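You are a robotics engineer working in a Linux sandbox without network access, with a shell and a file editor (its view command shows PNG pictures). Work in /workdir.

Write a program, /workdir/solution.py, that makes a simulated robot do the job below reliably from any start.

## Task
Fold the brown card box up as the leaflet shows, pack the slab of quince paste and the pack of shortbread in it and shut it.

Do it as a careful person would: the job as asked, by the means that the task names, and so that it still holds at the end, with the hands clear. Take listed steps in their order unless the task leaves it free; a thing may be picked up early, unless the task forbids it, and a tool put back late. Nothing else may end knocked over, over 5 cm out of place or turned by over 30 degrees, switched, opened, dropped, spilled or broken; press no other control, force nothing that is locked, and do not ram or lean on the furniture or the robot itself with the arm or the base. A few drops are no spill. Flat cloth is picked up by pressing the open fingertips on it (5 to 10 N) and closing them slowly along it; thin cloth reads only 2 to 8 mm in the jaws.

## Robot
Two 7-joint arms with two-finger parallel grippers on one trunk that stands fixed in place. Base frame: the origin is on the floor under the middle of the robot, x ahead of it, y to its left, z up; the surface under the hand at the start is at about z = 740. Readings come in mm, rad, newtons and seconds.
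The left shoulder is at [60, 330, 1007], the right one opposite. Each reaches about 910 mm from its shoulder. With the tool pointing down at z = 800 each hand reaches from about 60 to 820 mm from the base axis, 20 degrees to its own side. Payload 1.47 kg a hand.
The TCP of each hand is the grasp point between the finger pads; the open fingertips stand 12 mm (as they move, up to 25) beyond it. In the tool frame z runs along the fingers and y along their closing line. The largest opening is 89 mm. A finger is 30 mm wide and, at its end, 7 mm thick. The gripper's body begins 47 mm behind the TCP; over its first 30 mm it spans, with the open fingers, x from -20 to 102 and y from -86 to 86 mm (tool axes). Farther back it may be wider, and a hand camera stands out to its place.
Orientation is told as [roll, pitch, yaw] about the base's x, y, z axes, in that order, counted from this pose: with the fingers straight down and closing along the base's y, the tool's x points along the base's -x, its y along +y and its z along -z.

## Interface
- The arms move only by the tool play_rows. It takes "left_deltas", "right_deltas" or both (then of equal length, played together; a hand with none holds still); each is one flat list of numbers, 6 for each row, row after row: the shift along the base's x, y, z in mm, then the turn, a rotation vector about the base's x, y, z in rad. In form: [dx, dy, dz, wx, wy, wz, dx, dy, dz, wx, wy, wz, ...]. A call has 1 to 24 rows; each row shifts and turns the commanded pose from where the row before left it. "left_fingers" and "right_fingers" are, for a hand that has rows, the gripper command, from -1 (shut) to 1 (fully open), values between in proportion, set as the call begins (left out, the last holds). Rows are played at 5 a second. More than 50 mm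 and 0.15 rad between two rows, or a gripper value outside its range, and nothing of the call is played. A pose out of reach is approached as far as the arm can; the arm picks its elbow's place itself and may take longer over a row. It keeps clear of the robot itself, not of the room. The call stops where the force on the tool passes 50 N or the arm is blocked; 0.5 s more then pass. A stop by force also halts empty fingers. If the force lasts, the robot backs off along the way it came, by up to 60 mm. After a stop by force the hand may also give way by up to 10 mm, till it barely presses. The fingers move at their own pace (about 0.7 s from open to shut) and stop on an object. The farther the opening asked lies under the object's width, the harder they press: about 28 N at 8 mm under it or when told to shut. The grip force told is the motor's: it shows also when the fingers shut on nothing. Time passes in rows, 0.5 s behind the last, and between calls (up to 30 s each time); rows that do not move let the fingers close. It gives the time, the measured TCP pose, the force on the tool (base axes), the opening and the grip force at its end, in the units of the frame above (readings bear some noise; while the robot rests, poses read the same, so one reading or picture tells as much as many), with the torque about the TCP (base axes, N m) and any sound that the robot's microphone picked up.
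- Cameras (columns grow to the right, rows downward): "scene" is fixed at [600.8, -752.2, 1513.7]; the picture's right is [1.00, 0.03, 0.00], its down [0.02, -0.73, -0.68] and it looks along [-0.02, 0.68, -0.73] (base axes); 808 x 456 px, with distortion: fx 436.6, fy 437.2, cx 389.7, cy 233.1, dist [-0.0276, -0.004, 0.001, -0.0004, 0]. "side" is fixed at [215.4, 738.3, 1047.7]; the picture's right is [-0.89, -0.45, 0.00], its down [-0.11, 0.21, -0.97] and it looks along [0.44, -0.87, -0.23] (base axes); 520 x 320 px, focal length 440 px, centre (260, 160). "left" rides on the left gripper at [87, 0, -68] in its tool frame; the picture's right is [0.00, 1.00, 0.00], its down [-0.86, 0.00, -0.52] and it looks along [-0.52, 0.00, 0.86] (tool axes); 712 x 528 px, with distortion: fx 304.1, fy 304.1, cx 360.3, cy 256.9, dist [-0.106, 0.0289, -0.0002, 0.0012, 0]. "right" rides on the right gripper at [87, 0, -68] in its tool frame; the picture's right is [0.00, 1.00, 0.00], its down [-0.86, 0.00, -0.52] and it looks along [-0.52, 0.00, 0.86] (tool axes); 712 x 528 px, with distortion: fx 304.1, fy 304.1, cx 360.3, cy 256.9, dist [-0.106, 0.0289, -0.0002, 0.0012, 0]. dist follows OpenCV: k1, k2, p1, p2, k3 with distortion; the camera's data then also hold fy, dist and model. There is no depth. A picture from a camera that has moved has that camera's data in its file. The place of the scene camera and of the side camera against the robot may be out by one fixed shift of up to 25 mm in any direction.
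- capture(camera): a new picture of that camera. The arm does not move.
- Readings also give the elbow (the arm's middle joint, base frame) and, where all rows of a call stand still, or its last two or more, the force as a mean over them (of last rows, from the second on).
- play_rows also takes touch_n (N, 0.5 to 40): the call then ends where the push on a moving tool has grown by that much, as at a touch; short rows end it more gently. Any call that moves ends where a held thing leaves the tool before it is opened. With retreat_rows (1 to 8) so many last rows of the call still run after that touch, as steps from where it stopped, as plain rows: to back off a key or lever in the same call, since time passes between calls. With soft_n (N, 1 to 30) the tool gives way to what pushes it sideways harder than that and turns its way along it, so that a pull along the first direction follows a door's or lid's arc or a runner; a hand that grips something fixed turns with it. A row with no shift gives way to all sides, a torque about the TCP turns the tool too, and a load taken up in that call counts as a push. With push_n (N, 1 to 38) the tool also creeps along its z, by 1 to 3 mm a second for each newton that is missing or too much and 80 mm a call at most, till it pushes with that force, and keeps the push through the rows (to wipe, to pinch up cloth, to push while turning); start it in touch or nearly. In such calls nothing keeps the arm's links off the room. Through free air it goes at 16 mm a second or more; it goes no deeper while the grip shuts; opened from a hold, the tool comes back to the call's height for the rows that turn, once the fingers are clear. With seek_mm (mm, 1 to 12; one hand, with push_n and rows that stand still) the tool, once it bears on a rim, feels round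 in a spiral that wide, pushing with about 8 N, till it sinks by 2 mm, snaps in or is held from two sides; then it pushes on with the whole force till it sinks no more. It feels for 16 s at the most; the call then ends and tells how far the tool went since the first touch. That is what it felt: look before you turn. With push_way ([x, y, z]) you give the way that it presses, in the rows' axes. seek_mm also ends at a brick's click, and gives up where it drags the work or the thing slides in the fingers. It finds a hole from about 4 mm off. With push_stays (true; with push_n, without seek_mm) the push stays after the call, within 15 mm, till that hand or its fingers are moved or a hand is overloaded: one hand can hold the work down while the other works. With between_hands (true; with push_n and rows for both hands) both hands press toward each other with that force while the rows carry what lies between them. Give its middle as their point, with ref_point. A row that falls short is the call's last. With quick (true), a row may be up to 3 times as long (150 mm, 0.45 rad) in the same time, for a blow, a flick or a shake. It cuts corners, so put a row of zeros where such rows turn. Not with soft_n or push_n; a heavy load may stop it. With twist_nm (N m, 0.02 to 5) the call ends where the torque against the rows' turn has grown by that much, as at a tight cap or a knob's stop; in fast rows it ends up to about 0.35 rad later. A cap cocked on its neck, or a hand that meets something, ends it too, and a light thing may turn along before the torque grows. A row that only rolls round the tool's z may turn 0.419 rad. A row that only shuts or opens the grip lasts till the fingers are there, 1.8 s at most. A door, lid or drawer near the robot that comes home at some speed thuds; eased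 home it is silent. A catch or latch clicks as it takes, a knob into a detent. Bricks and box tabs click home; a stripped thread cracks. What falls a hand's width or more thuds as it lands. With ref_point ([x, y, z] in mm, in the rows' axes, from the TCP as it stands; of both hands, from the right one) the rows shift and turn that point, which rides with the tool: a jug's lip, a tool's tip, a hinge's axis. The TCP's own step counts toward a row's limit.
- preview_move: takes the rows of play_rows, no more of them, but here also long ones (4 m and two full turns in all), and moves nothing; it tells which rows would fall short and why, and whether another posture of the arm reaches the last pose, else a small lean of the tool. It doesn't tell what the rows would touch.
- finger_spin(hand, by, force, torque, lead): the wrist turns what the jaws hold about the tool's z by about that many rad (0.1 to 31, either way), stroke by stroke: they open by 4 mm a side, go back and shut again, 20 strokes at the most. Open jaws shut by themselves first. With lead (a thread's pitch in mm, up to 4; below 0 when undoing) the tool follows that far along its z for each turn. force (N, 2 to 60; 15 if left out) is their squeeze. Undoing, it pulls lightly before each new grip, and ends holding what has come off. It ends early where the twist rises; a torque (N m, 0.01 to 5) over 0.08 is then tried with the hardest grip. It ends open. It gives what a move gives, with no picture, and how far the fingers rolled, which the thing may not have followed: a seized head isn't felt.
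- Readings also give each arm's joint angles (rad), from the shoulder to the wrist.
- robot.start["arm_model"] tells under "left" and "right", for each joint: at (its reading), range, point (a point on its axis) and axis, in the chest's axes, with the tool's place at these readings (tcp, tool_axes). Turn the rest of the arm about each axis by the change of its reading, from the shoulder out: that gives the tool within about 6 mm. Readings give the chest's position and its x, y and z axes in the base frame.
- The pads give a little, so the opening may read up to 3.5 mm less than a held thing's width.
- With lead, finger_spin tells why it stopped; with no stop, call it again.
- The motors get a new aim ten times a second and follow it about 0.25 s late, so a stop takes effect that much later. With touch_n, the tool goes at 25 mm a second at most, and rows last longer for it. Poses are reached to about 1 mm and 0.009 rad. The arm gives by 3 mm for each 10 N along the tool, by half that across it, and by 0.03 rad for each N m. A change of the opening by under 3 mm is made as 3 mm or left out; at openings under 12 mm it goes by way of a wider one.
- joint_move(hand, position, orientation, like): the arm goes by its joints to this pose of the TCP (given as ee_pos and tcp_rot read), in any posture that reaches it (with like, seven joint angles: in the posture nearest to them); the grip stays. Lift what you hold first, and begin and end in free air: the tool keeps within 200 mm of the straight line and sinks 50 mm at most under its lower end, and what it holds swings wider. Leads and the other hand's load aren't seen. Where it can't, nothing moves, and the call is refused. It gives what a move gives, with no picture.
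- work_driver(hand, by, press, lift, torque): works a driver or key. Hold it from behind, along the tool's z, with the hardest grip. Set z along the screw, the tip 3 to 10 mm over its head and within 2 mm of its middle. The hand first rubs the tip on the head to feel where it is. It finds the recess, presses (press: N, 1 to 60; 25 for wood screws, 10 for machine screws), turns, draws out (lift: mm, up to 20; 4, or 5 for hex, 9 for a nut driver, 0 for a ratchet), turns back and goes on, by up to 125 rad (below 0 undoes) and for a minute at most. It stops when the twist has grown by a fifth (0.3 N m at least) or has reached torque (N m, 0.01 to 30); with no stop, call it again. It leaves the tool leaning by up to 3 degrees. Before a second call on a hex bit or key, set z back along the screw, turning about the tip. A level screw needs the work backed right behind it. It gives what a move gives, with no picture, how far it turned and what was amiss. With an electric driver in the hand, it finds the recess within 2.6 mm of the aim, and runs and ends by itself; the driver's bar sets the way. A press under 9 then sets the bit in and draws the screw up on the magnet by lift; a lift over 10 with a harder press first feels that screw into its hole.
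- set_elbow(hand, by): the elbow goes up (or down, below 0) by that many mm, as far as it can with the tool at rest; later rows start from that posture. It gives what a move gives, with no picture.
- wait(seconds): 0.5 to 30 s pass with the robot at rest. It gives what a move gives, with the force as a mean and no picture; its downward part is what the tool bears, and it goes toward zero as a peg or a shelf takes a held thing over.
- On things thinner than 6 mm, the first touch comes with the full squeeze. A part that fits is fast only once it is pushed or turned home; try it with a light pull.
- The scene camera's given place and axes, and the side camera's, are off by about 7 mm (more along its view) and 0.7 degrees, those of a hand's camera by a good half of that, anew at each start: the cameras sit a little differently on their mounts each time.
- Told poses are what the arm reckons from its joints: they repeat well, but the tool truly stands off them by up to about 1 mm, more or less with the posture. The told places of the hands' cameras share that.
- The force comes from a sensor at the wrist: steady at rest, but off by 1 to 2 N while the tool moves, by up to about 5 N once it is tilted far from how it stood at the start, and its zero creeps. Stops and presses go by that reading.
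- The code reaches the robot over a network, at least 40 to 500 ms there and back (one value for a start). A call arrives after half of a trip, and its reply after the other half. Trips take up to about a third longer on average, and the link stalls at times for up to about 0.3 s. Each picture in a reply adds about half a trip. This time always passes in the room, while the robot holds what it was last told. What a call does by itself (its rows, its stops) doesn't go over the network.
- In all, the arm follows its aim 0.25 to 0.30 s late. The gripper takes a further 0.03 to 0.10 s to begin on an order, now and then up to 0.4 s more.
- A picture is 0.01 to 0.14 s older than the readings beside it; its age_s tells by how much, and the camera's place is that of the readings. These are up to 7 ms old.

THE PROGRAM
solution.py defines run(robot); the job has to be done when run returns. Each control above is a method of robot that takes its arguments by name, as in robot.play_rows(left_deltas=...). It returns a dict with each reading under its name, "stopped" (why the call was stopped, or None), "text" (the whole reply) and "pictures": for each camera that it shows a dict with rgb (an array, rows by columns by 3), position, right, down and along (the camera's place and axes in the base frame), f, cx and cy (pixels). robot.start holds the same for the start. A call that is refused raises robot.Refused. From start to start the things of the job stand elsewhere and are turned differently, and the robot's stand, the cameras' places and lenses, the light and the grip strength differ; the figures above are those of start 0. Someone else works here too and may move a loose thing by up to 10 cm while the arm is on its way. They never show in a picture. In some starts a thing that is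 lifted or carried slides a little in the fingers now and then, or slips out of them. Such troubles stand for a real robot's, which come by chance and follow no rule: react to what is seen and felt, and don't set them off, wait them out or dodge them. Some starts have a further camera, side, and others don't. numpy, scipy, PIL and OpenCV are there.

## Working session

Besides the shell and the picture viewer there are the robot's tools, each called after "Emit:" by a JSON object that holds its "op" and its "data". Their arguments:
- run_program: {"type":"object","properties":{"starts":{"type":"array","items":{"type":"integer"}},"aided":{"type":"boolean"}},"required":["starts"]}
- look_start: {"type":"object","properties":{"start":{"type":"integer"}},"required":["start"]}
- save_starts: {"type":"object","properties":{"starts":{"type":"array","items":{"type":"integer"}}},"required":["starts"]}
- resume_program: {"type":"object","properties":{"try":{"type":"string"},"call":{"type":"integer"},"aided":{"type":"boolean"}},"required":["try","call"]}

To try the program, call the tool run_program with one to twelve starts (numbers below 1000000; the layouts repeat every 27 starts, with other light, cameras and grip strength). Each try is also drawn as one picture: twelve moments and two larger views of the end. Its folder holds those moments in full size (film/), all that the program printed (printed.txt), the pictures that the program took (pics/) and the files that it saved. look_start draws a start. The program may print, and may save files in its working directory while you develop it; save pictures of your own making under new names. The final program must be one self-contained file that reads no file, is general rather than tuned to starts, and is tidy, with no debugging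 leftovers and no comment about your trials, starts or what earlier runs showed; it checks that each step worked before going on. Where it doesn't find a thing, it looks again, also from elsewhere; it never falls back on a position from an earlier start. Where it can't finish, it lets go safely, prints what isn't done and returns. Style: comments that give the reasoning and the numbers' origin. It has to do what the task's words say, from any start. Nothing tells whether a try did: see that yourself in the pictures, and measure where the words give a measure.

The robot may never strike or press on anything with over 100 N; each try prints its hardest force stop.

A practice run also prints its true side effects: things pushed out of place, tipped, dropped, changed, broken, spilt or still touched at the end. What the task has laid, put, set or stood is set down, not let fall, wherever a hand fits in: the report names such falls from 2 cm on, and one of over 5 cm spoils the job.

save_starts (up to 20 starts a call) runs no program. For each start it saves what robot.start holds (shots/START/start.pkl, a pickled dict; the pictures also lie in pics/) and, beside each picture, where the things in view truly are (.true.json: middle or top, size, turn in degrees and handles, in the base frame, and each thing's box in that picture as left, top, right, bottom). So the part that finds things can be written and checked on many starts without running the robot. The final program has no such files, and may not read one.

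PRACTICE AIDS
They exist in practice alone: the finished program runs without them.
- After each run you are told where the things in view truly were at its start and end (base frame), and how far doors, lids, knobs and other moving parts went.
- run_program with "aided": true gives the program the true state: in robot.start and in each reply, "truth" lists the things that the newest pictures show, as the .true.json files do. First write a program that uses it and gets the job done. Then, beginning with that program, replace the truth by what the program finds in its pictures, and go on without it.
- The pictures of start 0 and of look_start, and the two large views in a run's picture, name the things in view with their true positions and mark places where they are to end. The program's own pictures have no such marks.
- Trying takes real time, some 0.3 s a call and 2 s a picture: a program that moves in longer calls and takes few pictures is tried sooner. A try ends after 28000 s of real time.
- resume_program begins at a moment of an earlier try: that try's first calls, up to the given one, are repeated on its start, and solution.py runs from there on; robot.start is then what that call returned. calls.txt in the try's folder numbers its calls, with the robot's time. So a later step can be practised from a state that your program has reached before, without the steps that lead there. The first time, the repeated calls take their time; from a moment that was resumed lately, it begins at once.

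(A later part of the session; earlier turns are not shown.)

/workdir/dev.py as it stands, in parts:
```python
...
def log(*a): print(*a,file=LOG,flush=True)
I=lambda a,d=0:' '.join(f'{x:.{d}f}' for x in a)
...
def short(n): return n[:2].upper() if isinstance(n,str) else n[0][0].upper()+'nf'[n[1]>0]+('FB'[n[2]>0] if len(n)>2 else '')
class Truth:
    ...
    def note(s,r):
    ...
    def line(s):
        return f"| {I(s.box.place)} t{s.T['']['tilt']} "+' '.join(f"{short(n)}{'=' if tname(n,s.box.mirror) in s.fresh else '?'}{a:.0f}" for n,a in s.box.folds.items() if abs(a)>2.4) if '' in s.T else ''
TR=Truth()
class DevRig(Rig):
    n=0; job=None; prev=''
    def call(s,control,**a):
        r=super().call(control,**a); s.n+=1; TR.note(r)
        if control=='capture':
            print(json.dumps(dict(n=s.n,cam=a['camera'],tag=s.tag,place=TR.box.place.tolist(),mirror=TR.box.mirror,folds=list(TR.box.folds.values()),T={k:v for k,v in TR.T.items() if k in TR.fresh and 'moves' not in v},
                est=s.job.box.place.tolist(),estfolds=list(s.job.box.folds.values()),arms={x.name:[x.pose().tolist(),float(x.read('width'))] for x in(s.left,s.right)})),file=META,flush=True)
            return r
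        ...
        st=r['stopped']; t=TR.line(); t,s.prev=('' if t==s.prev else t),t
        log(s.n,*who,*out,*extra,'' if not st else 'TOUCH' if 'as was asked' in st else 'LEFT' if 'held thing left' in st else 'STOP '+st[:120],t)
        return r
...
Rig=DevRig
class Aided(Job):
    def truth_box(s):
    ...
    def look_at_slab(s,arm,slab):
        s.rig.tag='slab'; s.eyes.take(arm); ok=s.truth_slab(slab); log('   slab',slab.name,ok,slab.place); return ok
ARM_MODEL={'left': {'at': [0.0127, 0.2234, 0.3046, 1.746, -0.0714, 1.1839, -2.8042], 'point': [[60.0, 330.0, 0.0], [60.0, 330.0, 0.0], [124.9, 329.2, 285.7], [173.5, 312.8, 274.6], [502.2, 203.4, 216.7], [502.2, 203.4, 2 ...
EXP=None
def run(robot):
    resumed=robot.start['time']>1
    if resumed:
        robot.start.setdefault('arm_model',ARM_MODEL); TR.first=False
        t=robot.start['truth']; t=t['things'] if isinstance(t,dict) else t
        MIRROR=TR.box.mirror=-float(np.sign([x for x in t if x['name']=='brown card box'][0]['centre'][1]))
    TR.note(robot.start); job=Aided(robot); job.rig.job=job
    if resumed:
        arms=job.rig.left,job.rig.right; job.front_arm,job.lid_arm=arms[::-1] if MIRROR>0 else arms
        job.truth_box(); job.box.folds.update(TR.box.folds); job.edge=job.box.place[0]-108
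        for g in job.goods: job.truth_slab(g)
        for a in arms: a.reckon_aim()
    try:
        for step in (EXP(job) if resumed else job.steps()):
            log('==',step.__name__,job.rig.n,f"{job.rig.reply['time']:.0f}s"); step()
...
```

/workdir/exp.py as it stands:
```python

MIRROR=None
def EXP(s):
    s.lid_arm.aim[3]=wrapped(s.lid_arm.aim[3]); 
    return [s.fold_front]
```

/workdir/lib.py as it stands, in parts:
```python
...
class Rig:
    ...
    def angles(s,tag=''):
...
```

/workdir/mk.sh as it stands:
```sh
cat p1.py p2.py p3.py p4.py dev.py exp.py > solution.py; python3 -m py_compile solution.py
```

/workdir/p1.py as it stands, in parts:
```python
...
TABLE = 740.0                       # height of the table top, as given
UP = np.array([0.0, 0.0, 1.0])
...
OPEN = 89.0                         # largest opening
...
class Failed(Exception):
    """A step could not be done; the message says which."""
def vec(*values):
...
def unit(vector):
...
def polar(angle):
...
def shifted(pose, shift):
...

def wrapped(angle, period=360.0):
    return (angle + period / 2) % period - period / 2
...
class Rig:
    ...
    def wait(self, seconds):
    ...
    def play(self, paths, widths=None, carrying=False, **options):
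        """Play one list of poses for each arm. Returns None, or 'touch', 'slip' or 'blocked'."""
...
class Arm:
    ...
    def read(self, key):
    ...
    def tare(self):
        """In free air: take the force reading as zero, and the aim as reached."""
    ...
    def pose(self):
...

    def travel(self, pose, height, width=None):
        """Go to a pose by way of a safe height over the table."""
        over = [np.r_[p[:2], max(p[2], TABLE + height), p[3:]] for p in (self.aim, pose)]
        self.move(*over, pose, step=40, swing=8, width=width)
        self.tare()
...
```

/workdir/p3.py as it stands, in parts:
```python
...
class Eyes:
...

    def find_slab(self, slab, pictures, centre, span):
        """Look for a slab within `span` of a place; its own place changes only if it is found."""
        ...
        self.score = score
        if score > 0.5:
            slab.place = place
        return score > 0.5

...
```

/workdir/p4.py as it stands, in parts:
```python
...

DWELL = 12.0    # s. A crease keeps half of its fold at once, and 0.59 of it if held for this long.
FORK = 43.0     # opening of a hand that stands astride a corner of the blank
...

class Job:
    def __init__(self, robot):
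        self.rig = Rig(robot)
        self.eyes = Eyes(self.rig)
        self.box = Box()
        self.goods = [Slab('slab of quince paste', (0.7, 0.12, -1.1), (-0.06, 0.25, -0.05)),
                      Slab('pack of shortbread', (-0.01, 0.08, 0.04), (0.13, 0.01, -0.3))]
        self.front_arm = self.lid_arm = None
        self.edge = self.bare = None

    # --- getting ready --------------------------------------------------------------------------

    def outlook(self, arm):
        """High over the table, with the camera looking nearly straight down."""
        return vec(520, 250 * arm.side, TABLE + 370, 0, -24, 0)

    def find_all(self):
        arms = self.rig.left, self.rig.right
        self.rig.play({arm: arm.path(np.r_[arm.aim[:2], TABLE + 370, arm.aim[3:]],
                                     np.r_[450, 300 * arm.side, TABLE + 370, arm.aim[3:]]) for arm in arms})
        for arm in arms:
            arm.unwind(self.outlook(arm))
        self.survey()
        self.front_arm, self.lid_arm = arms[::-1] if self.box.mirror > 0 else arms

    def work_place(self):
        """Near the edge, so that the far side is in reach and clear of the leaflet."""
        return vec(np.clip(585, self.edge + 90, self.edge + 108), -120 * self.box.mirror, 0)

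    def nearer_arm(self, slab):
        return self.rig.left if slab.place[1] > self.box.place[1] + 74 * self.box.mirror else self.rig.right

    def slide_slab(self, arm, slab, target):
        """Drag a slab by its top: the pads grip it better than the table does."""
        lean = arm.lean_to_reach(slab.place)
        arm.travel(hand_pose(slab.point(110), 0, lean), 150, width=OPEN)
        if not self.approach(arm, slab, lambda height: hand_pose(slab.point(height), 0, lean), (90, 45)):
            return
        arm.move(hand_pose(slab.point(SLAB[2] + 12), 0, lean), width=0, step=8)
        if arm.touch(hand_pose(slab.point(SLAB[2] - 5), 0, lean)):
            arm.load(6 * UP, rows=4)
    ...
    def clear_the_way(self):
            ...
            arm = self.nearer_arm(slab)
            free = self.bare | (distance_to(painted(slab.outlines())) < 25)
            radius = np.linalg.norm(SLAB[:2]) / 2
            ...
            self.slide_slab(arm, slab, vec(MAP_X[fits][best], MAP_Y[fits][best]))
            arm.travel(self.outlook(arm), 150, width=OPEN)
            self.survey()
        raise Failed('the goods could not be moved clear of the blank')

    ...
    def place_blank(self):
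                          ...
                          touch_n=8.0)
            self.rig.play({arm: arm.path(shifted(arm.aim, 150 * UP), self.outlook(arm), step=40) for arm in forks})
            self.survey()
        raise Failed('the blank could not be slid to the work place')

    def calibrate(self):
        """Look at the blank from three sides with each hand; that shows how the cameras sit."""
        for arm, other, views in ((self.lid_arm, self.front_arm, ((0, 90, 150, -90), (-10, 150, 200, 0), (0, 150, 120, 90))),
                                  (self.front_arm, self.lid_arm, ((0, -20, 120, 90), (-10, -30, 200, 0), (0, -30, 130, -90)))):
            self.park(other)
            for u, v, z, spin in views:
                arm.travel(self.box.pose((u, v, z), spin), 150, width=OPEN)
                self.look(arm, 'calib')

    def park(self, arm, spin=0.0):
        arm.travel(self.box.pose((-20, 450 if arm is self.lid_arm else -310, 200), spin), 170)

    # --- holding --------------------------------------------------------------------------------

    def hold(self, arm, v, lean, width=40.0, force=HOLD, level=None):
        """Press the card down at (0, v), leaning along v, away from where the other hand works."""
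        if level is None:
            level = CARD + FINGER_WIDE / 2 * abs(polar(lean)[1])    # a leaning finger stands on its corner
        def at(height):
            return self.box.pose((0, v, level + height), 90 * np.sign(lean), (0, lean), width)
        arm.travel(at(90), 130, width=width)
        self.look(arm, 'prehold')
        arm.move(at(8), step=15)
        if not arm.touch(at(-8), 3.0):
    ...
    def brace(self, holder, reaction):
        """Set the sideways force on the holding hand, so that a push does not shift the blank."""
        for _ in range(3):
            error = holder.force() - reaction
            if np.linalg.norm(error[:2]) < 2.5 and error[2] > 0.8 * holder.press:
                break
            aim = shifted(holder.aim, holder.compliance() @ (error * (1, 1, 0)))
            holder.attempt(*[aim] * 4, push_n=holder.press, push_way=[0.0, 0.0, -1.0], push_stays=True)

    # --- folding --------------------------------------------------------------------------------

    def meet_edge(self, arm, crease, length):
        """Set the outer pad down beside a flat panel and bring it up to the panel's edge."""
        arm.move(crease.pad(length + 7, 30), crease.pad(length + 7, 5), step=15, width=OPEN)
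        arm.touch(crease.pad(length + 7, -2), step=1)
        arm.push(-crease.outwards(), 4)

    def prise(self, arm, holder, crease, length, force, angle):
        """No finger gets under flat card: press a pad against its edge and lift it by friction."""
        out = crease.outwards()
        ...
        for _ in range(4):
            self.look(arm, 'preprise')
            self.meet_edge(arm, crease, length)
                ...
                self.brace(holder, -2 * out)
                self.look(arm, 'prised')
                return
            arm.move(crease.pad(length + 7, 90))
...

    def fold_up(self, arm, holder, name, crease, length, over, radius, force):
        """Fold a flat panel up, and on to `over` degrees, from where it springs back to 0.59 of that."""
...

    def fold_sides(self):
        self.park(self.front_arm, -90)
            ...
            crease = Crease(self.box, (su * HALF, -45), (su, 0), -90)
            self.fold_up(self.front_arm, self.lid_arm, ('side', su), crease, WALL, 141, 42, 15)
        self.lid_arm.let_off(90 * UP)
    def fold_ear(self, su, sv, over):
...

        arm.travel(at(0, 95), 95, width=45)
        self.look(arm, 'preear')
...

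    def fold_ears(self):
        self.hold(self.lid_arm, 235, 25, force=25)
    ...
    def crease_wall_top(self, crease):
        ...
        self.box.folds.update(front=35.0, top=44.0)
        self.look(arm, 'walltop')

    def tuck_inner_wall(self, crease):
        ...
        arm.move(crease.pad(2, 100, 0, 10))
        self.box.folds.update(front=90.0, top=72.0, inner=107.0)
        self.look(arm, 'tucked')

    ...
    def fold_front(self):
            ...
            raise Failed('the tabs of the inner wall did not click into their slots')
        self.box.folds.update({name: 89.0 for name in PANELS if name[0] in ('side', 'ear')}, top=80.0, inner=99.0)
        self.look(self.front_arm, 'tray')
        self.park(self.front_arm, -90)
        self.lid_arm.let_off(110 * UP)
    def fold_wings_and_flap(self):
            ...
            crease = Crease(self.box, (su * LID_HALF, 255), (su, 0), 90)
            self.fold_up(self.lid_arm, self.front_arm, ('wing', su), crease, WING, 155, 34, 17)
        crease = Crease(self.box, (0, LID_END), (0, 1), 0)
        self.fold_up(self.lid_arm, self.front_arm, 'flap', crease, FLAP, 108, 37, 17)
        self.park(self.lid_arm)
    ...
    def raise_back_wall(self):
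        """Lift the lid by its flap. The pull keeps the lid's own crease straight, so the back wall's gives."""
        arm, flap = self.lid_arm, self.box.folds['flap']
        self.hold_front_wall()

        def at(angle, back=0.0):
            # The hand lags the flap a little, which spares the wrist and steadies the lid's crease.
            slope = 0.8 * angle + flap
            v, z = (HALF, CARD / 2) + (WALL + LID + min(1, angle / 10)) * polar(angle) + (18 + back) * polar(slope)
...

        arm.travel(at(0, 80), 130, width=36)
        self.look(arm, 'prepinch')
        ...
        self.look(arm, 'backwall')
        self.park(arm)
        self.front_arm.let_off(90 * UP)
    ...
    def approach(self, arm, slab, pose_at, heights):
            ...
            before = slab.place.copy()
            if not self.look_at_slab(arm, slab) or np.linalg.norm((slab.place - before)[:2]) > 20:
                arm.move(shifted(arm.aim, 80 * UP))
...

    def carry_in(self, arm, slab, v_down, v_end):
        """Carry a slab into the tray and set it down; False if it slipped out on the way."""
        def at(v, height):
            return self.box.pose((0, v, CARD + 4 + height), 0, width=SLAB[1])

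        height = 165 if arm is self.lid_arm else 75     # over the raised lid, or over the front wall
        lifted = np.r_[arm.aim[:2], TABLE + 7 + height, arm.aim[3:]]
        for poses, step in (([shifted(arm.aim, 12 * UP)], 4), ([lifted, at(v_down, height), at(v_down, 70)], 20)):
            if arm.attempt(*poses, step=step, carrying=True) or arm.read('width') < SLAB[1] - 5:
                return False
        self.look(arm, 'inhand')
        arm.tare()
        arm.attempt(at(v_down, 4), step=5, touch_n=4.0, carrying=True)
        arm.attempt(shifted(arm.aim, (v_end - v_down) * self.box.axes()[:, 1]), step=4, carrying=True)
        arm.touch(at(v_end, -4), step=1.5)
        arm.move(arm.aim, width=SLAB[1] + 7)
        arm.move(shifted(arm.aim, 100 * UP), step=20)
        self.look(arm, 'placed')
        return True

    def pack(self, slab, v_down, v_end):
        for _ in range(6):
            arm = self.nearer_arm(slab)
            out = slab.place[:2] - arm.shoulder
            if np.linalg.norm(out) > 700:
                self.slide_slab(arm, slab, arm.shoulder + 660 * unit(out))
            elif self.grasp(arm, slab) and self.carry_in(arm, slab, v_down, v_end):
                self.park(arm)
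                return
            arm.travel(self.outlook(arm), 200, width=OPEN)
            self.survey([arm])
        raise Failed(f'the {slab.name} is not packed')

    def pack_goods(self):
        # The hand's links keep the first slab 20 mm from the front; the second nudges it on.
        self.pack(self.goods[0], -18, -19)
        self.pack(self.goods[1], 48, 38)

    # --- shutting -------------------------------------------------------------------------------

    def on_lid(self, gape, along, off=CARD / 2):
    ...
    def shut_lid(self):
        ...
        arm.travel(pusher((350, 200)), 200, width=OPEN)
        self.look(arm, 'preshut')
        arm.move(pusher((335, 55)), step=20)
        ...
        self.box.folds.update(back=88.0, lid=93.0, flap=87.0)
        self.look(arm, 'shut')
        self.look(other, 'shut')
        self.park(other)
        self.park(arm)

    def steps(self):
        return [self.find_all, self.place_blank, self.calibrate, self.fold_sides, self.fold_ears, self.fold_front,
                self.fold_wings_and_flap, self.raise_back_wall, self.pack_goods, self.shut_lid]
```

```bash
cd /workdir && python3 - <<'E'
s=open('p3.py').read()
s=s.replace('''    def find_slab(self, slab, pictures, centre, span):''','''    def find_slab(self, slab, pictures, centre, span, least=0.42):''')
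s=s.replace('''        if score > 0.5:
            slab.place = place
        return score > 0.5''','''        if score > least:
            slab.place = place
        return score > least''')
open('p3.py','w').write(s)

s=open('p4.py').read()
def rep(a,b,n=1):
    global s
    assert s.count(a)==n,(a,s.count(a)); s=s.replace(a,b)
def between(a,b,new):
    global s
    i=s.index(a); j=s.index(b,i); s=s[:i]+new+s[j:]
between("class Job:","    def work_place",'''class Job:
    def __init__(self, robot):
        self.rig = Rig(robot)
        self.arms = self.rig.left, self.rig.right
        self.eyes = Eyes(self.rig)
        self.box = Box()
        self.goods = [Slab('slab of quince paste', QUINCE), Slab('pack of shortbread', SHORTBREAD)]
        self.packed = []
        self.front_arm = self.lid_arm = None

    # --- looking --------------------------------------------------------------------------------

    def outlook(self, arm, x=520, y=250):
        """High over the table, with the camera looking nearly straight down."""
        return vec(x, y * arm.side, TABLE + 370, 0, -24, 0)

    def survey(self):
        """Find the box and the goods from above; what is not seen is sought from other places."""
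        pictures = []
        for spot in ((520, 250), (600, 450), (470, 130)):
            self.rig.play({arm: arm.path(arm.raised(170), self.outlook(arm, *spot), step=40) for arm in self.arms})
            pictures += [self.eyes.take(arm) for arm in self.arms]
            self.eyes.map_table(pictures)
            missing = [] if self.eyes.find_box(self.box, pictures) else ['box']
            for slab in self.goods:
                if slab not in self.packed:
                    slab.floor = 0.0
                    if not self.eyes.find_slab(slab, pictures, vec(620, 0), 750, least=0.55):
                        missing.append(slab.name)
            if not missing:
                return
        raise Failed(f'the {missing[0]} is nowhere to be seen')

    def look(self, arm, share=0.3):
        """Correct the box's place by a picture; False if the box is not where it was."""
        return self.eyes.fit(self.box, [self.eyes.take(arm)], share)

    def check_fold(self, arm, name, angles):
        """How far a crease stands folded, or None if it stands at none of these angles."""
        picture = self.eyes.take(arm)
        self.eyes.fit(self.box, [picture], 0.3)
        return self.eyes.measure_fold(self.box, name, picture, angles)

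    # --- getting ready --------------------------------------------------------------------------

    def find_all(self):
        self.rig.play({arm: arm.path(arm.raised(370), np.r_[450, 300 * arm.side, TABLE + 370, arm.aim[3:]])
                       for arm in self.arms})
        for arm in self.arms:
            arm.unwind(self.outlook(arm))
        self.survey()
        self.front_arm, self.lid_arm = self.arms[::-1] if self.box.mirror > 0 else self.arms

''')
rep("return vec(np.clip(585, self.edge + 90, self.edge + 108), -120 * self.box.mirror, 0)","return vec(self.eyes.table_edge + np.clip(585 - self.eyes.table_edge, 85, 108), -120 * self.box.mirror, 0)")
rep("free = self.bare |","free = self.eyes.bare |")
rep("""            arm.travel(self.outlook(arm), 150, width=OPEN)
            self.survey()
        raise Failed('the goods""","""            self.survey()
        raise Failed('the goods""")
rep("""            self.rig.play({arm: arm.path(shifted(arm.aim, 150 * UP), self.outlook(arm), step=40) for arm in forks})
""","")
between("    def calibrate(self):","    def park(",'''    def calibrate(self):
        """Look at the blank from three sides with each hand; that shows how the cameras sit."""
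        pictures = []
        for arm, other, views in ((self.lid_arm, self.front_arm, ((0, 90, 150, -90), (-10, 150, 200, 0), (0, 150, 120, 90))),
                                  (self.front_arm, self.lid_arm, ((0, -20, 120, 90), (-10, -30, 200, 0), (0, -30, 130, -90)))):
            self.park(other)
            for u, v, z, spin in views:
                arm.travel(self.box.pose((u, v, z), spin), 150, width=OPEN)
                pictures.append(self.eyes.take(arm))
        return self.eyes.fit(self.box, pictures, 0.85, (10.0, 10.0, 3.0), mounts=True)

    def get_ready(self):
        for _ in range(3):
            self.place_blank()
            if self.calibrate():
                return
            self.survey()
        raise Failed('the blank could not be measured')

''')
rep("""        arm.travel(at(90), 130, width=width)
        self.look(arm, 'prehold')
""","""        for _ in range(3):
            arm.travel(at(90), 130, width=width)
            if self.look(arm, 0.5):
                break
            self.survey()
            if self.box.is_flat():
                self.get_ready()
            self.park(self.front_arm if arm is self.lid_arm else self.lid_arm)
        else:
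            raise Failed('the box was lost from sight')
""")
rep("self.look(arm, 'preprise')","self.look(arm)")
rep("""                self.look(arm, 'prised')
""","")
between("    def fold_up(","    def fold_sides",'''    def fold_up(self, arm, holder, name, crease, length, radius, force, over, least):
        """Fold a flat panel up, and on to `over` degrees, till it stays at `least` or more by itself."""
        width, lean = 35.0, 12.0

        def pad(distance, height):
            return crease.pad(distance, height, lean, width)

        def on_panel(angle):
            return crease.on_panel(angle, radius, lean * np.clip((over - angle) / (over - 90), 0, 1), width)

        stands = None
        for _ in range(3):
            if stands is None:
                self.prise(arm, holder, crease, length, force, 40)
                self.box.folds[name] = 19.0
                self.look(arm)
                arm.move(pad(length + 10, 45), pad(length + 10, 30), step=10, width=width)
                arm.move(pad(length + 8, 3), step=10)
                # The edge now stands clear of the table and rides up the pad, till the tip is behind the panel.
                arm.move(*[crease.on_panel(a, length - 2, lean, width, drop=9) for a in range(14, 47, 4)],
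                         pad(0.43 * length, 0.58 * length), pad(0.25 * length, radius - 2), on_panel(90), step=7)
            else:
                astride = length * polar(stands)[0] + 10
                arm.move(pad(astride, length + 20), pad(astride, radius), on_panel(90), step=7)
                over += 4
            arm.move(*[on_panel(a) for a in np.linspace(90, over, 9)], step=7)
            arm.move(*[shifted(arm.aim, (on_panel(over) - arm.pose())[:3])] * 2)   # make up what the arm gives
            self.rig.wait(DWELL)
            arm.reckon_aim()
            arm.move(*[crease.on_panel(a, radius, 0, width) for a in np.linspace(over, 85, 7)],
                     crease.pad(20, radius, 0, width), step=8)
            arm.move(crease.pad(20, 110, 0, width), step=15)
            self.box.folds[name] = KEEPS * over
            stands = self.check_fold(arm, name, np.arange(40, 116, 1.5))
            if stands is not None and stands >= least:
                return
        raise Failed('a panel would not stay folded')

''')
rep("DWELL = 12.0    # s. A crease keeps half of its fold at once, and 0.59 of it if held for this long.","DWELL = 12.0    # s. A crease keeps half of its fold at once, and somewhat more if held for this long:\nKEEPS = 0.58")
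rep("('side', su), crease, WALL, 141, 42, 15)","('side', su), crease, WALL, 42, 15, over=141, least=74)")
rep("('wing', su), crease, WING, 155, 34, 17)","('wing', su), crease, WING, 34, 17, over=155, least=86)")
rep("'flap', crease, FLAP, 108, 37, 17)","'flap', crease, FLAP, 37, 17, over=108, least=54)")
between("        arm.travel(at(0, 95), 95, width=45)","    def fold_ears",'''        stands = 0.0
        for _ in range(3):
            arm.travel(at(stands, 95), 95, width=45)
            self.look(arm)
            arm.move(at(stands), step=15)
            arm.move(at(stands), width=9)
            arm.move(*[at(a) for a in np.linspace(stands, over, 22)])
            self.rig.wait(DWELL)
            arm.move(*[at(a) for a in np.linspace(over, 85, 9)])
            arm.move(at(85), at(85), at(85, 95), step=20, width=25)
            self.box.folds['ear', su, sv] = 86.0
            stands = self.check_fold(arm, ('ear', su, sv), np.arange(30, 116, 1.5)) or 0.0
            self.box.folds['ear', su, sv] = stands
            if stands > 75:
                return
        raise Failed('an ear would not stay folded in')

''')
rep("""        self.look(arm, 'walltop')
""","""        return self.check_fold(arm, 'top', np.arange(0, 90, 2.0))
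""")
rep("self.look(arm, 'tucked')","self.box.folds.update({name: 89.0 for name in PANELS if name[0] == 'side' or name[::2] == ('ear', -1)})\n        self.look(arm)")
rep("self.box.folds.update(front=90.0, top=72.0, inner=107.0)","self.box.folds.update(front=90.0, top=77.0, inner=102.0)")
rep("""        self.box.folds.update({name: 89.0 for name in PANELS if name[0] in ('side', 'ear')}, top=80.0, inner=99.0)
        self.look(self.front_arm, 'tray')
""","")
rep("""        arm, flap = self.lid_arm, self.box.folds['flap']
        self.hold_front_wall()
""","""        arm = self.lid_arm
        self.hold_front_wall()
""")
rep("slope = 0.8 * angle + flap","slope = 0.8 * angle + self.box.folds['flap']")
between("        arm.travel(at(0, 80), 130, width=36)","        self.park(arm)",'''        for _ in range(3):
            stands = self.box.folds['back']
            arm.travel(at(stands, 80), 170, width=36)
            self.look(arm)
            arm.move(at(stands), step=12)
            arm.move(at(stands), width=0)
            arm.move(*[at(a) for a in np.linspace(stands, 70, 25)[1:]])
            self.rig.wait(3)
            arm.move(*[at(a) for a in np.linspace(70, 28, 9)[1:]])
            arm.move(at(28), width=40)
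            arm.move(at(28, 80))
            self.box.folds.update(back=23.0, flap=self.box.folds['flap'] - 4)
            if (self.check_fold(arm, 'back', np.arange(-2, 46, 1.0)) or 0) > 17:
                break
        else:
            raise Failed('the back wall would not stay raised')
''')
rep("if not self.look_at_slab(arm, slab) or np.linalg.norm((slab.place - before)[:2]) > 20:","seen = self.eyes.find_slab(slab, [self.eyes.take(arm)], before[:2], 120)\n            if not seen or np.linalg.norm((slab.place - before)[:2]) > 20:")
between("    def carry_in(","    def pack_goods",'''    def carry_in(self, arm, slab, v_down, v_end):
        """Carry a slab into the tray and set it down; False if it slipped out on the way."""
        def at(v, height):
            return self.box.pose((0, v, CARD + 4 + height), 0, width=SLAB[1]) - askew

        askew = np.zeros(6)
        height = 165 if arm is self.lid_arm else 75     # over the raised lid, or over the front wall
        lifted = np.r_[arm.aim[:2], TABLE + 7 + height, arm.aim[3:]]
        for poses, step in (([shifted(arm.aim, 12 * UP)], 4), ([lifted, at(v_down, height), at(v_down, 70)], 20)):
            if arm.attempt(*poses, step=step, carrying=True) or arm.read('width') < SLAB[1] - 5:
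                return False
        # The slab may have slid along between the fingers.
        picture = self.eyes.take(arm)
        self.eyes.fit(self.box, [picture], 0.3)
        slab.floor = CARD + 70
        if self.eyes.find_slab(slab, [picture], arm.aim[:2], 50):
            askew[0] = slab.place[0] - arm.aim[0]
        arm.tare()
        arm.move(at(v_down, 70))
        arm.attempt(at(v_down, 4), step=5, touch_n=4.0, carrying=True)
        arm.attempt(shifted(arm.aim, (v_end - v_down) * self.box.axes()[:, 1]), step=4, carrying=True)
        arm.touch(at(v_end, -4), step=1.5)
        arm.move(arm.aim, width=SLAB[1] + 7)
        arm.move(shifted(arm.aim, 100 * UP), step=20)
        return True

    def lies_in_tray(self, arm, slab, v):
        """Look whether a slab lies flat and square in its half of the tray."""
        slab.floor = CARD
        if not self.eyes.find_slab(slab, [self.eyes.take(arm)], self.box.world((0, v, 0))[:2], 40, least=0.55):
            return False
        off = self.box.local(slab.place) - (0, v)
        return abs(off[0]) < 12 and abs(off[1]) < 15 and abs(wrapped(slab.place[2] - self.box.place[2], 180)) < 8

    def pack(self, slab, v_down, v_end):
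        for _ in range(7):
            arm = self.nearer_arm(slab)
            out = slab.place[:2] - arm.shoulder
            if np.linalg.norm(out) > 700:
                self.slide_slab(arm, slab, arm.shoulder + 660 * unit(out))
            elif self.grasp(arm, slab) and self.carry_in(arm, slab, v_down, v_end) and self.lies_in_tray(arm, slab, v_end):
                self.packed.append(slab)
                self.park(arm)
                return
            self.survey()
        raise Failed(f'the {slab.name} is not packed')

''')
rep("self.look(arm, 'preshut')","self.look(arm)")
rep("""        self.look(arm, 'shut')
        self.look(other, 'shut')
        self.park(other)
        self.park(arm)
""","""        shut = (self.check_fold(arm, 'lid', np.arange(50, 97, 1.0)) or 0) > 83
        self.park(other)
        self.park(arm)
        if not shut:
            raise Failed('the lid does not stay shut')
""")
rep("return [self.find_all, self.place_blank, self.calibrate, self.fold_sides","return [self.find_all, self.get_ready, self.fold_sides")
open('p4.py','w').write(s)
s=open('p1.py').read()
rep('''    def travel(self, pose, height, width=None):
        """Go to a pose by way of a safe height over the table."""
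        over = [np.r_[p[:2], max(p[2], TABLE + height), p[3:]] for p in (self.aim, pose)]
        self.move(*over, pose, step=40, swing=8, width=width)''','''    def raised(self, height):
        return at_least(self.aim, height)

    def travel(self, pose, height, width=None):
        """Go to a pose by way of a safe height over the table."""
        self.move(self.raised(height), at_least(pose, height), pose, step=40, swing=8, width=width)''')
rep('''def wrapped(''','''def at_least(pose, height):
    return np.r_[pose[:2], max(pose[2], TABLE + height), pose[3:]]


def wrapped(''')
open('p1.py','w').write(s)

s=open('dev.py').read()
between("class Aided(Job):","ARM_MODEL=",'''def errs(job):
    b=job.box
    if '' not in TR.fresh or TR.first: return I(b.place,1)
    return 'err '+I(b.place-TR.box.place,1)
class DevEyes(Eyes):
    counts=score=0
    def fit(s,box,pictures,share,*a,**k):
        p=box.place.copy(); ok=super().fit(box,pictures,share,*a,**k); t=TR.line(); t,s.rig.prev=('' if t==s.rig.prev else t),t
        log('   fit',ok,I(s.counts),'moved',I(box.place-p,1),errs(s.rig.job),*([I(c.mount,1) for c in s.cameras.values()] if len(pictures)>5 else []),t); return ok
    def find_slab(s,slab,*a,**k):
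        ok=super().find_slab(slab,*a,**k); t=TR.T.get(slab.name)
        log('   slab',slab.name[:4],ok,f'{s.score:.2f}',I(slab.place) if slab.place is not None else '',*(['true',I(t['centre']),t['yaw'],'tilt',t['tilt']] if t else [])); return ok
    def measure_fold(s,box,name,*a):
        r=super().measure_fold(box,name,*a); log('   fold',short(name),r and round(r,1),f'{s.score:.2f}'); return r
    def map_table(s,P):
        f=s.table_edge is None; super().map_table(P)
        if f: log('   edge',s.table_edge)
Eyes=DevEyes
def state(j):
    return dict(place=j.box.place.tolist(),mirror=j.box.mirror,folds=[float(x) for x in j.box.folds.values()],edge=j.eyes.table_edge and float(j.eyes.table_edge),cams=[[c.mount.tolist(),c.table.tolist()] for c in j.eyes.cameras.values()],
        goods=[[None if g.place is None else g.place.tolist(),g.floor,g in j.packed] for g in j.goods],arms=[[a.aim.tolist(),a.zero.tolist(),a.press] for a in j.arms],heard=j.rig.heard)
def restore(j,S):
    j.box.place=vec(*S['place']); j.box.mirror=S['mirror']; j.box.folds=dict(zip(PANELS,S['folds'])); j.eyes.table_edge=S['edge']; j.rig.heard=S['heard']
    for c,(m,t) in zip(j.eyes.cameras.values(),S['cams']): c.mount,c.table=vec(*m),vec(*t)
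    for g,(p,f,k) in zip(j.goods,S['goods']):
        g.place,g.floor=vec(*p),f
        if k: j.packed.append(g)
    for a,(p,z,f) in zip(j.arms,S['arms']): a.aim,a.zero,a.press=vec(*p),vec(*z),f
    j.front_arm,j.lid_arm=j.arms[::-1] if j.box.mirror>0 else j.arms; j.eyes.bare=MAP_X>S['edge']
STATES=open('states.jsonl','w')
def traced(name):
    f=getattr(Job,name)
    def g(s,*a,**k):
        log('==',name,BASE+s.rig.n,f"{s.rig.reply['time']:.0f}s"); print(json.dumps([BASE+s.rig.n,name,state(s)]),file=STATES,flush=True); return f(s,*a,**k)
    g.__name__=name; setattr(Job,name,g)
for n in 'get_ready calibrate fold_sides fold_ears fold_front crease_wall_top tuck_inner_wall press_tabs_home fold_wings_and_flap raise_back_wall pack carry_in shut_lid'.split(): traced(n)
BASE=0; STATE=None
''')
i=s.index("def run(robot):")
s=s[:i]+'''def run(robot):
    global BASE
    resumed=robot.start['time']>1
    if resumed:
        robot.start.setdefault('arm_model',ARM_MODEL); TR.first=False; TR.box.mirror=STATE['mirror']
    else: BASE=0
    TR.note(robot.start); job=Job(robot); job.rig.job=job
    if resumed: restore(job,STATE)
    try:
        for step in (EXP(job) if resumed else job.steps()): step()
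        log('DONE',TR.line(),[(TR.T[g.name]['centre'],TR.T[g.name]['yaw']) for g in job.goods if g.name in TR.T])
    except Exception as e:
        log('FAILED',traceback.format_exc()[-500:] if not isinstance(e,Failed) else e); print('FAILED',e)
'''
s=s.replace("tag=s.tag,","tag=caller(),")
s=s.replace("TR=Truth()\n","""TR=Truth()
def caller():
    f=sys._getframe(1); who=[]
    while f and len(who)<2:
        if isinstance(f.f_locals.get('self'),Job) and f.f_code.co_name[0]!='<': who.append(f.f_code.co_name)
        f=f.f_back
    return '/'.join(who)
""")
s=s.replace("log(s.n,*who","log(BASE+s.n,*who")
open('dev.py','w').write(s)
open('exp.py','w').write('')
open('res.py','w').write('''import sys,json
# res.py rundir call 'steps expr'
S=[json.loads(l) for l in open(sys.argv[1]+'/states.jsonl')]; S=[s for s in S if s[0]==int(sys.argv[2])][-1]
open('exp.py','w').write(f"\\nBASE={S[0]}; STATE={S[2]!r}\\ndef EXP(s): return {sys.argv[3]}\\n")
''')
E
sh mk.sh; python3 -c "import ast;ast.parse(open('solution.py').read())"; python3 -m pyflakes solution.py 2>&1 | head
```

```text
python3.13: No module named pyflakes
```

Emit:
{"op": "run_program", "data": {"starts": [26,7], "aided": true}}

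```text
start 26: the program ran to its end; ended at 887 s after 367 calls; force stops 0; side effects: none; picture: runs/050_start26/film.png
truly, at the start (base frame, mm): brown card box middle [636.0, -243.0, 741.0], turned 16.0 degrees; slab of quince paste middle [772.0, -604.0, 748.0], turned 26.0 degrees; brown card box inside top [635.0, -242.0, 743.0], turned 16.0 degrees; pack of shortbread middle [644.0, 198.0, 748.0], turned -50.0 degrees; brown card box left lid wing middle [475.0, -53.0, 741.0], turned to 0.0 degrees (shut 90.0, open 0.0); brown card box lid middle [576.0, -28.0, 741.0], turned to -0.0 degrees (shut 90.0, open 0.0); brown card box lid flap middle [548.0, 72.0, 741.0], turned to 0.0 degrees (shut 90.0, open 0.0); brown card box left back ear middle [496.0, -165.0, 741.0], turned to 0.0 degrees (shut 90.0, open 0.0); brown card box back wall middle [605.0, -133.0, 741.0], turned to -0.0 degrees (shut 90.0, open 0.0); brown card box right lid wing middle [675.0, 3.0, 741.0], turned to 0.0 degrees (shut 90.0, open 0.0); brown card box right back ear middle [715.0, -104.0, 741.0], turned to 0.0 degrees (shut 90.0, open 0.0); brown card box left side middle [526.0, -274.0, 741.0], turned to -0.0 degrees (shut 90.0, open 0.0)
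truly, at the end (base frame, mm): brown card box middle [590.0, -118.0, 741.0], turned 0.0 degrees; slab of quince paste middle [593.0, -151.0, 751.0], turned 1.0 degrees; brown card box inside top [590.0, -116.0, 743.0], turned 0.0 degrees; pack of shortbread middle [591.0, -81.0, 751.0], turned 0.0 degrees; brown card box wall top middle [590.0, -202.0, 797.0], turned to 80.9 degrees (shut 90.0, open 0.0); brown card box front wall middle [590.0, -205.0, 769.0], turned to 89.6 degrees (shut 90.0, open 0.0); brown card box left front ear middle [532.0, -202.0, 769.0], turned to 89.6 degrees (shut 90.0, open 0.0); brown card box inner wall middle [590.0, -198.0, 770.0], turned to 98.3 degrees (shut 90.0, open 0.0); brown card box lid flap middle [590.0, -193.0, 770.0], turned to 86.4 degrees (shut 90.0, open 0.0); brown card box right front ear middle [647.0, -201.0, 769.0], turned to 89.6 degrees (shut 90.0, open 0.0); brown card box lid middle [590.0, -111.0, 795.0], turned to 93.5 degrees (shut 90.0, open 0.0); brown card box left side middle [503.0, -118.0, 769.0], turned to 89.5 degrees (shut 90.0, open 0.0); brown card box left lid wing middle [508.0, -114.0, 773.0], turned to 91.5 degrees (shut 90.0, open 0.0); brown card box right lid wing middle [671.0, -114.0, 773.0], turned to 91.9 degrees (shut 90.0, open 0.0); brown card box right side middle [676.0, -118.0, 769.0], turned to 89.5 degrees (shut 90.0, open 0.0); brown card box back wall middle [589.0, -30.0, 769.0], turned to 87.8 degrees (shut 90.0, open 0.0)
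truly, parts that move: brown card box left lid wing turns from 90 (shut) to 0 (open) degrees: 0 at the start, -0.8 to 153.8 on the way, 91.5 at the end; brown card box lid turns from 90 (shut) to 0 (open) degrees: -0 at the start, -0.7 to 93.5 on the way, 93.5 at the end; brown card box lid flap turns from 90 (shut) to 0 (open) degrees: 0 at the start, -0.1 to 106 on the way, 86.4 at the end; brown card box left back ear turns from 90 (shut) to 0 (open) degrees: 0 at the start, -3.7 to 149.8 on the way, 89.9 at the end; brown card box back wall turns from 90 (shut) to 0 (open) degrees: -0 at the start, -3.8 to 90.4 on the way, 87.8 at the end; brown card box right lid wing turns from 90 (shut) to 0 (open) degrees: 0 at the start, 0 to 154.5 on the way, 91.9 at the end; brown card box right back ear turns from 90 (shut) to 0 (open) degrees: 0 at the start, -2.3 to 149.5 on the way, 89.9 at the end; brown card box left side turns from 90 (shut) to 0 (open) degrees: -0 at the start, -0.2 to 136.4 on the way, 89.5 at the end

start 7: the program ran to its end; ended at 812 s after 345 calls; force stops 0; side effects: none; picture: runs/050_start7/film.png
truly, at the start (base frame, mm): brown card box middle [602.0, -91.0, 741.0], turned -15.0 degrees; slab of quince paste middle [611.0, -453.0, 748.0], turned -56.0 degrees; brown card box inside top [603.0, -89.0, 743.0], turned -15.0 degrees; pack of shortbread middle [721.0, 307.0, 748.0], turned -8.0 degrees; brown card box left back ear middle [521.0, 47.0, 741.0], turned to 0.0 degrees (shut 90.0, open 0.0); brown card box left lid wing middle [561.0, 155.0, 741.0], turned to 0.0 degrees (shut 90.0, open 0.0); brown card box left side middle [492.0, -61.0, 741.0], turned to -0.0 degrees (shut 90.0, open 0.0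); brown card box back wall middle [632.0, 20.0, 741.0], turned to -0.0 degrees (shut 90.0, open 0.0); brown card box lid middle [660.0, 125.0, 741.0], turned to 0.0 degrees (shut 90.0, open 0.0); brown card box left front ear middle [463.0, -170.0, 741.0], turned to -0.0 degrees (shut 90.0, open 0.0); brown card box lid flap middle [687.0, 226.0, 741.0], turned to 0.0 degrees (shut 90.0, open 0.0); brown card box right back ear middle [742.0, -12.0, 741.0], turned to 0.0 degrees (shut 90.0, open 0.0); brown card box right lid wing middle [761.0, 101.0, 741.0], turned to 0.0 degrees (shut 90.0, open 0.0); brown card box front wall middle [573.0, -201.0, 741.0], turned to -0.0 degrees (shut 90.0, open 0.0); brown card box right side middle [713.0, -120.0, 741.0], turned to -0.0 degrees (shut 90.0, open 0.0); brown card box wall top middle [565.0, -231.0, 741.0], turned to -0.0 degrees (shut 90.0, open 0.0)
truly, at the end (base frame, mm): brown card box middle [559.0, -113.0, 741.0], turned 0.0 degrees; slab of quince paste middle [565.0, -139.0, 751.0], turned 1.0 degrees; brown card box inside top [559.0, -111.0, 743.0], turned 0.0 degrees; pack of shortbread middle [560.0, -75.0, 751.0], turned 1.0 degrees; brown card box wall top middle [559.0, -196.0, 797.0], turned to 80.8 degrees (shut 90.0, open 0.0); brown card box front wall middle [559.0, -200.0, 769.0], turned to 89.6 degrees (shut 90.0, open 0.0); brown card box inner wall middle [559.0, -193.0, 770.0], turned to 98.3 degrees (shut 90.0, open 0.0); brown card box left front ear middle [502.0, -197.0, 769.0], turned to 89.6 degrees (shut 90.0, open 0.0); brown card box lid flap middle [559.0, -188.0, 772.0], turned to 87.1 degrees (shut 90.0, open 0.0); brown card box right front ear middle [617.0, -196.0,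 769.0], turned to 89.6 degrees (shut 90.0, open 0.0); brown card box lid middle [559.0, -106.0, 796.0], turned to 92.7 degrees (shut 90.0, open 0.0); brown card box left lid wing middle [477.0, -109.0, 774.0], turned to 90.8 degrees (shut 90.0, open 0.0); brown card box left side middle [472.0, -113.0, 769.0], turned to 89.3 degrees (shut 90.0, open 0.0); brown card box right lid wing middle [640.0, -109.0, 774.0], turned to 91.4 degrees (shut 90.0, open 0.0); brown card box right side middle [646.0, -113.0, 769.0], turned to 89.3 degrees (shut 90.0, open 0.0); brown card box back wall middle [559.0, -25.0, 769.0], turned to 87.8 degrees (shut 90.0, open 0.0)
truly, parts that move: brown card box left back ear turns from 90 (shut) to 0 (open) degrees: 0 at the start, -6.5 to 149.7 on the way, 89.8 at the end; brown card box left lid wing turns from 90 (shut) to 0 (open) degrees: 0 at the start, 0 to 152.6 on the way, 90.8 at the end; brown card box left side turns from 90 (shut) to 0 (open) degrees: -0 at the start, -0 to 137.9 on the way, 89.3 at the end; brown card box back wall turns from 90 (shut) to 0 (open) degrees: -0 at the start, -1.3 to 90.4 on the way, 87.8 at the end; brown card box lid turns from 90 (shut) to 0 (open) degrees: 0 at the start, -0.8 to 92.7 on the way, 92.7 at the end; brown card box left front ear turns from 90 (shut) to 0 (open) degrees: -0 at the start, -6.6 to 142.9 on the way, 89.6 at the end; brown card box lid flap turns from 90 (shut) to 0 (open) degrees: 0 at the start, 0 to 105.6 on the way, 87.1 at the end; brown card box right back ear turns from 90 (shut) to 0 (open) degrees: 0 at the start, -3.1 to 149.3 on the way, 89.8 at the end
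```

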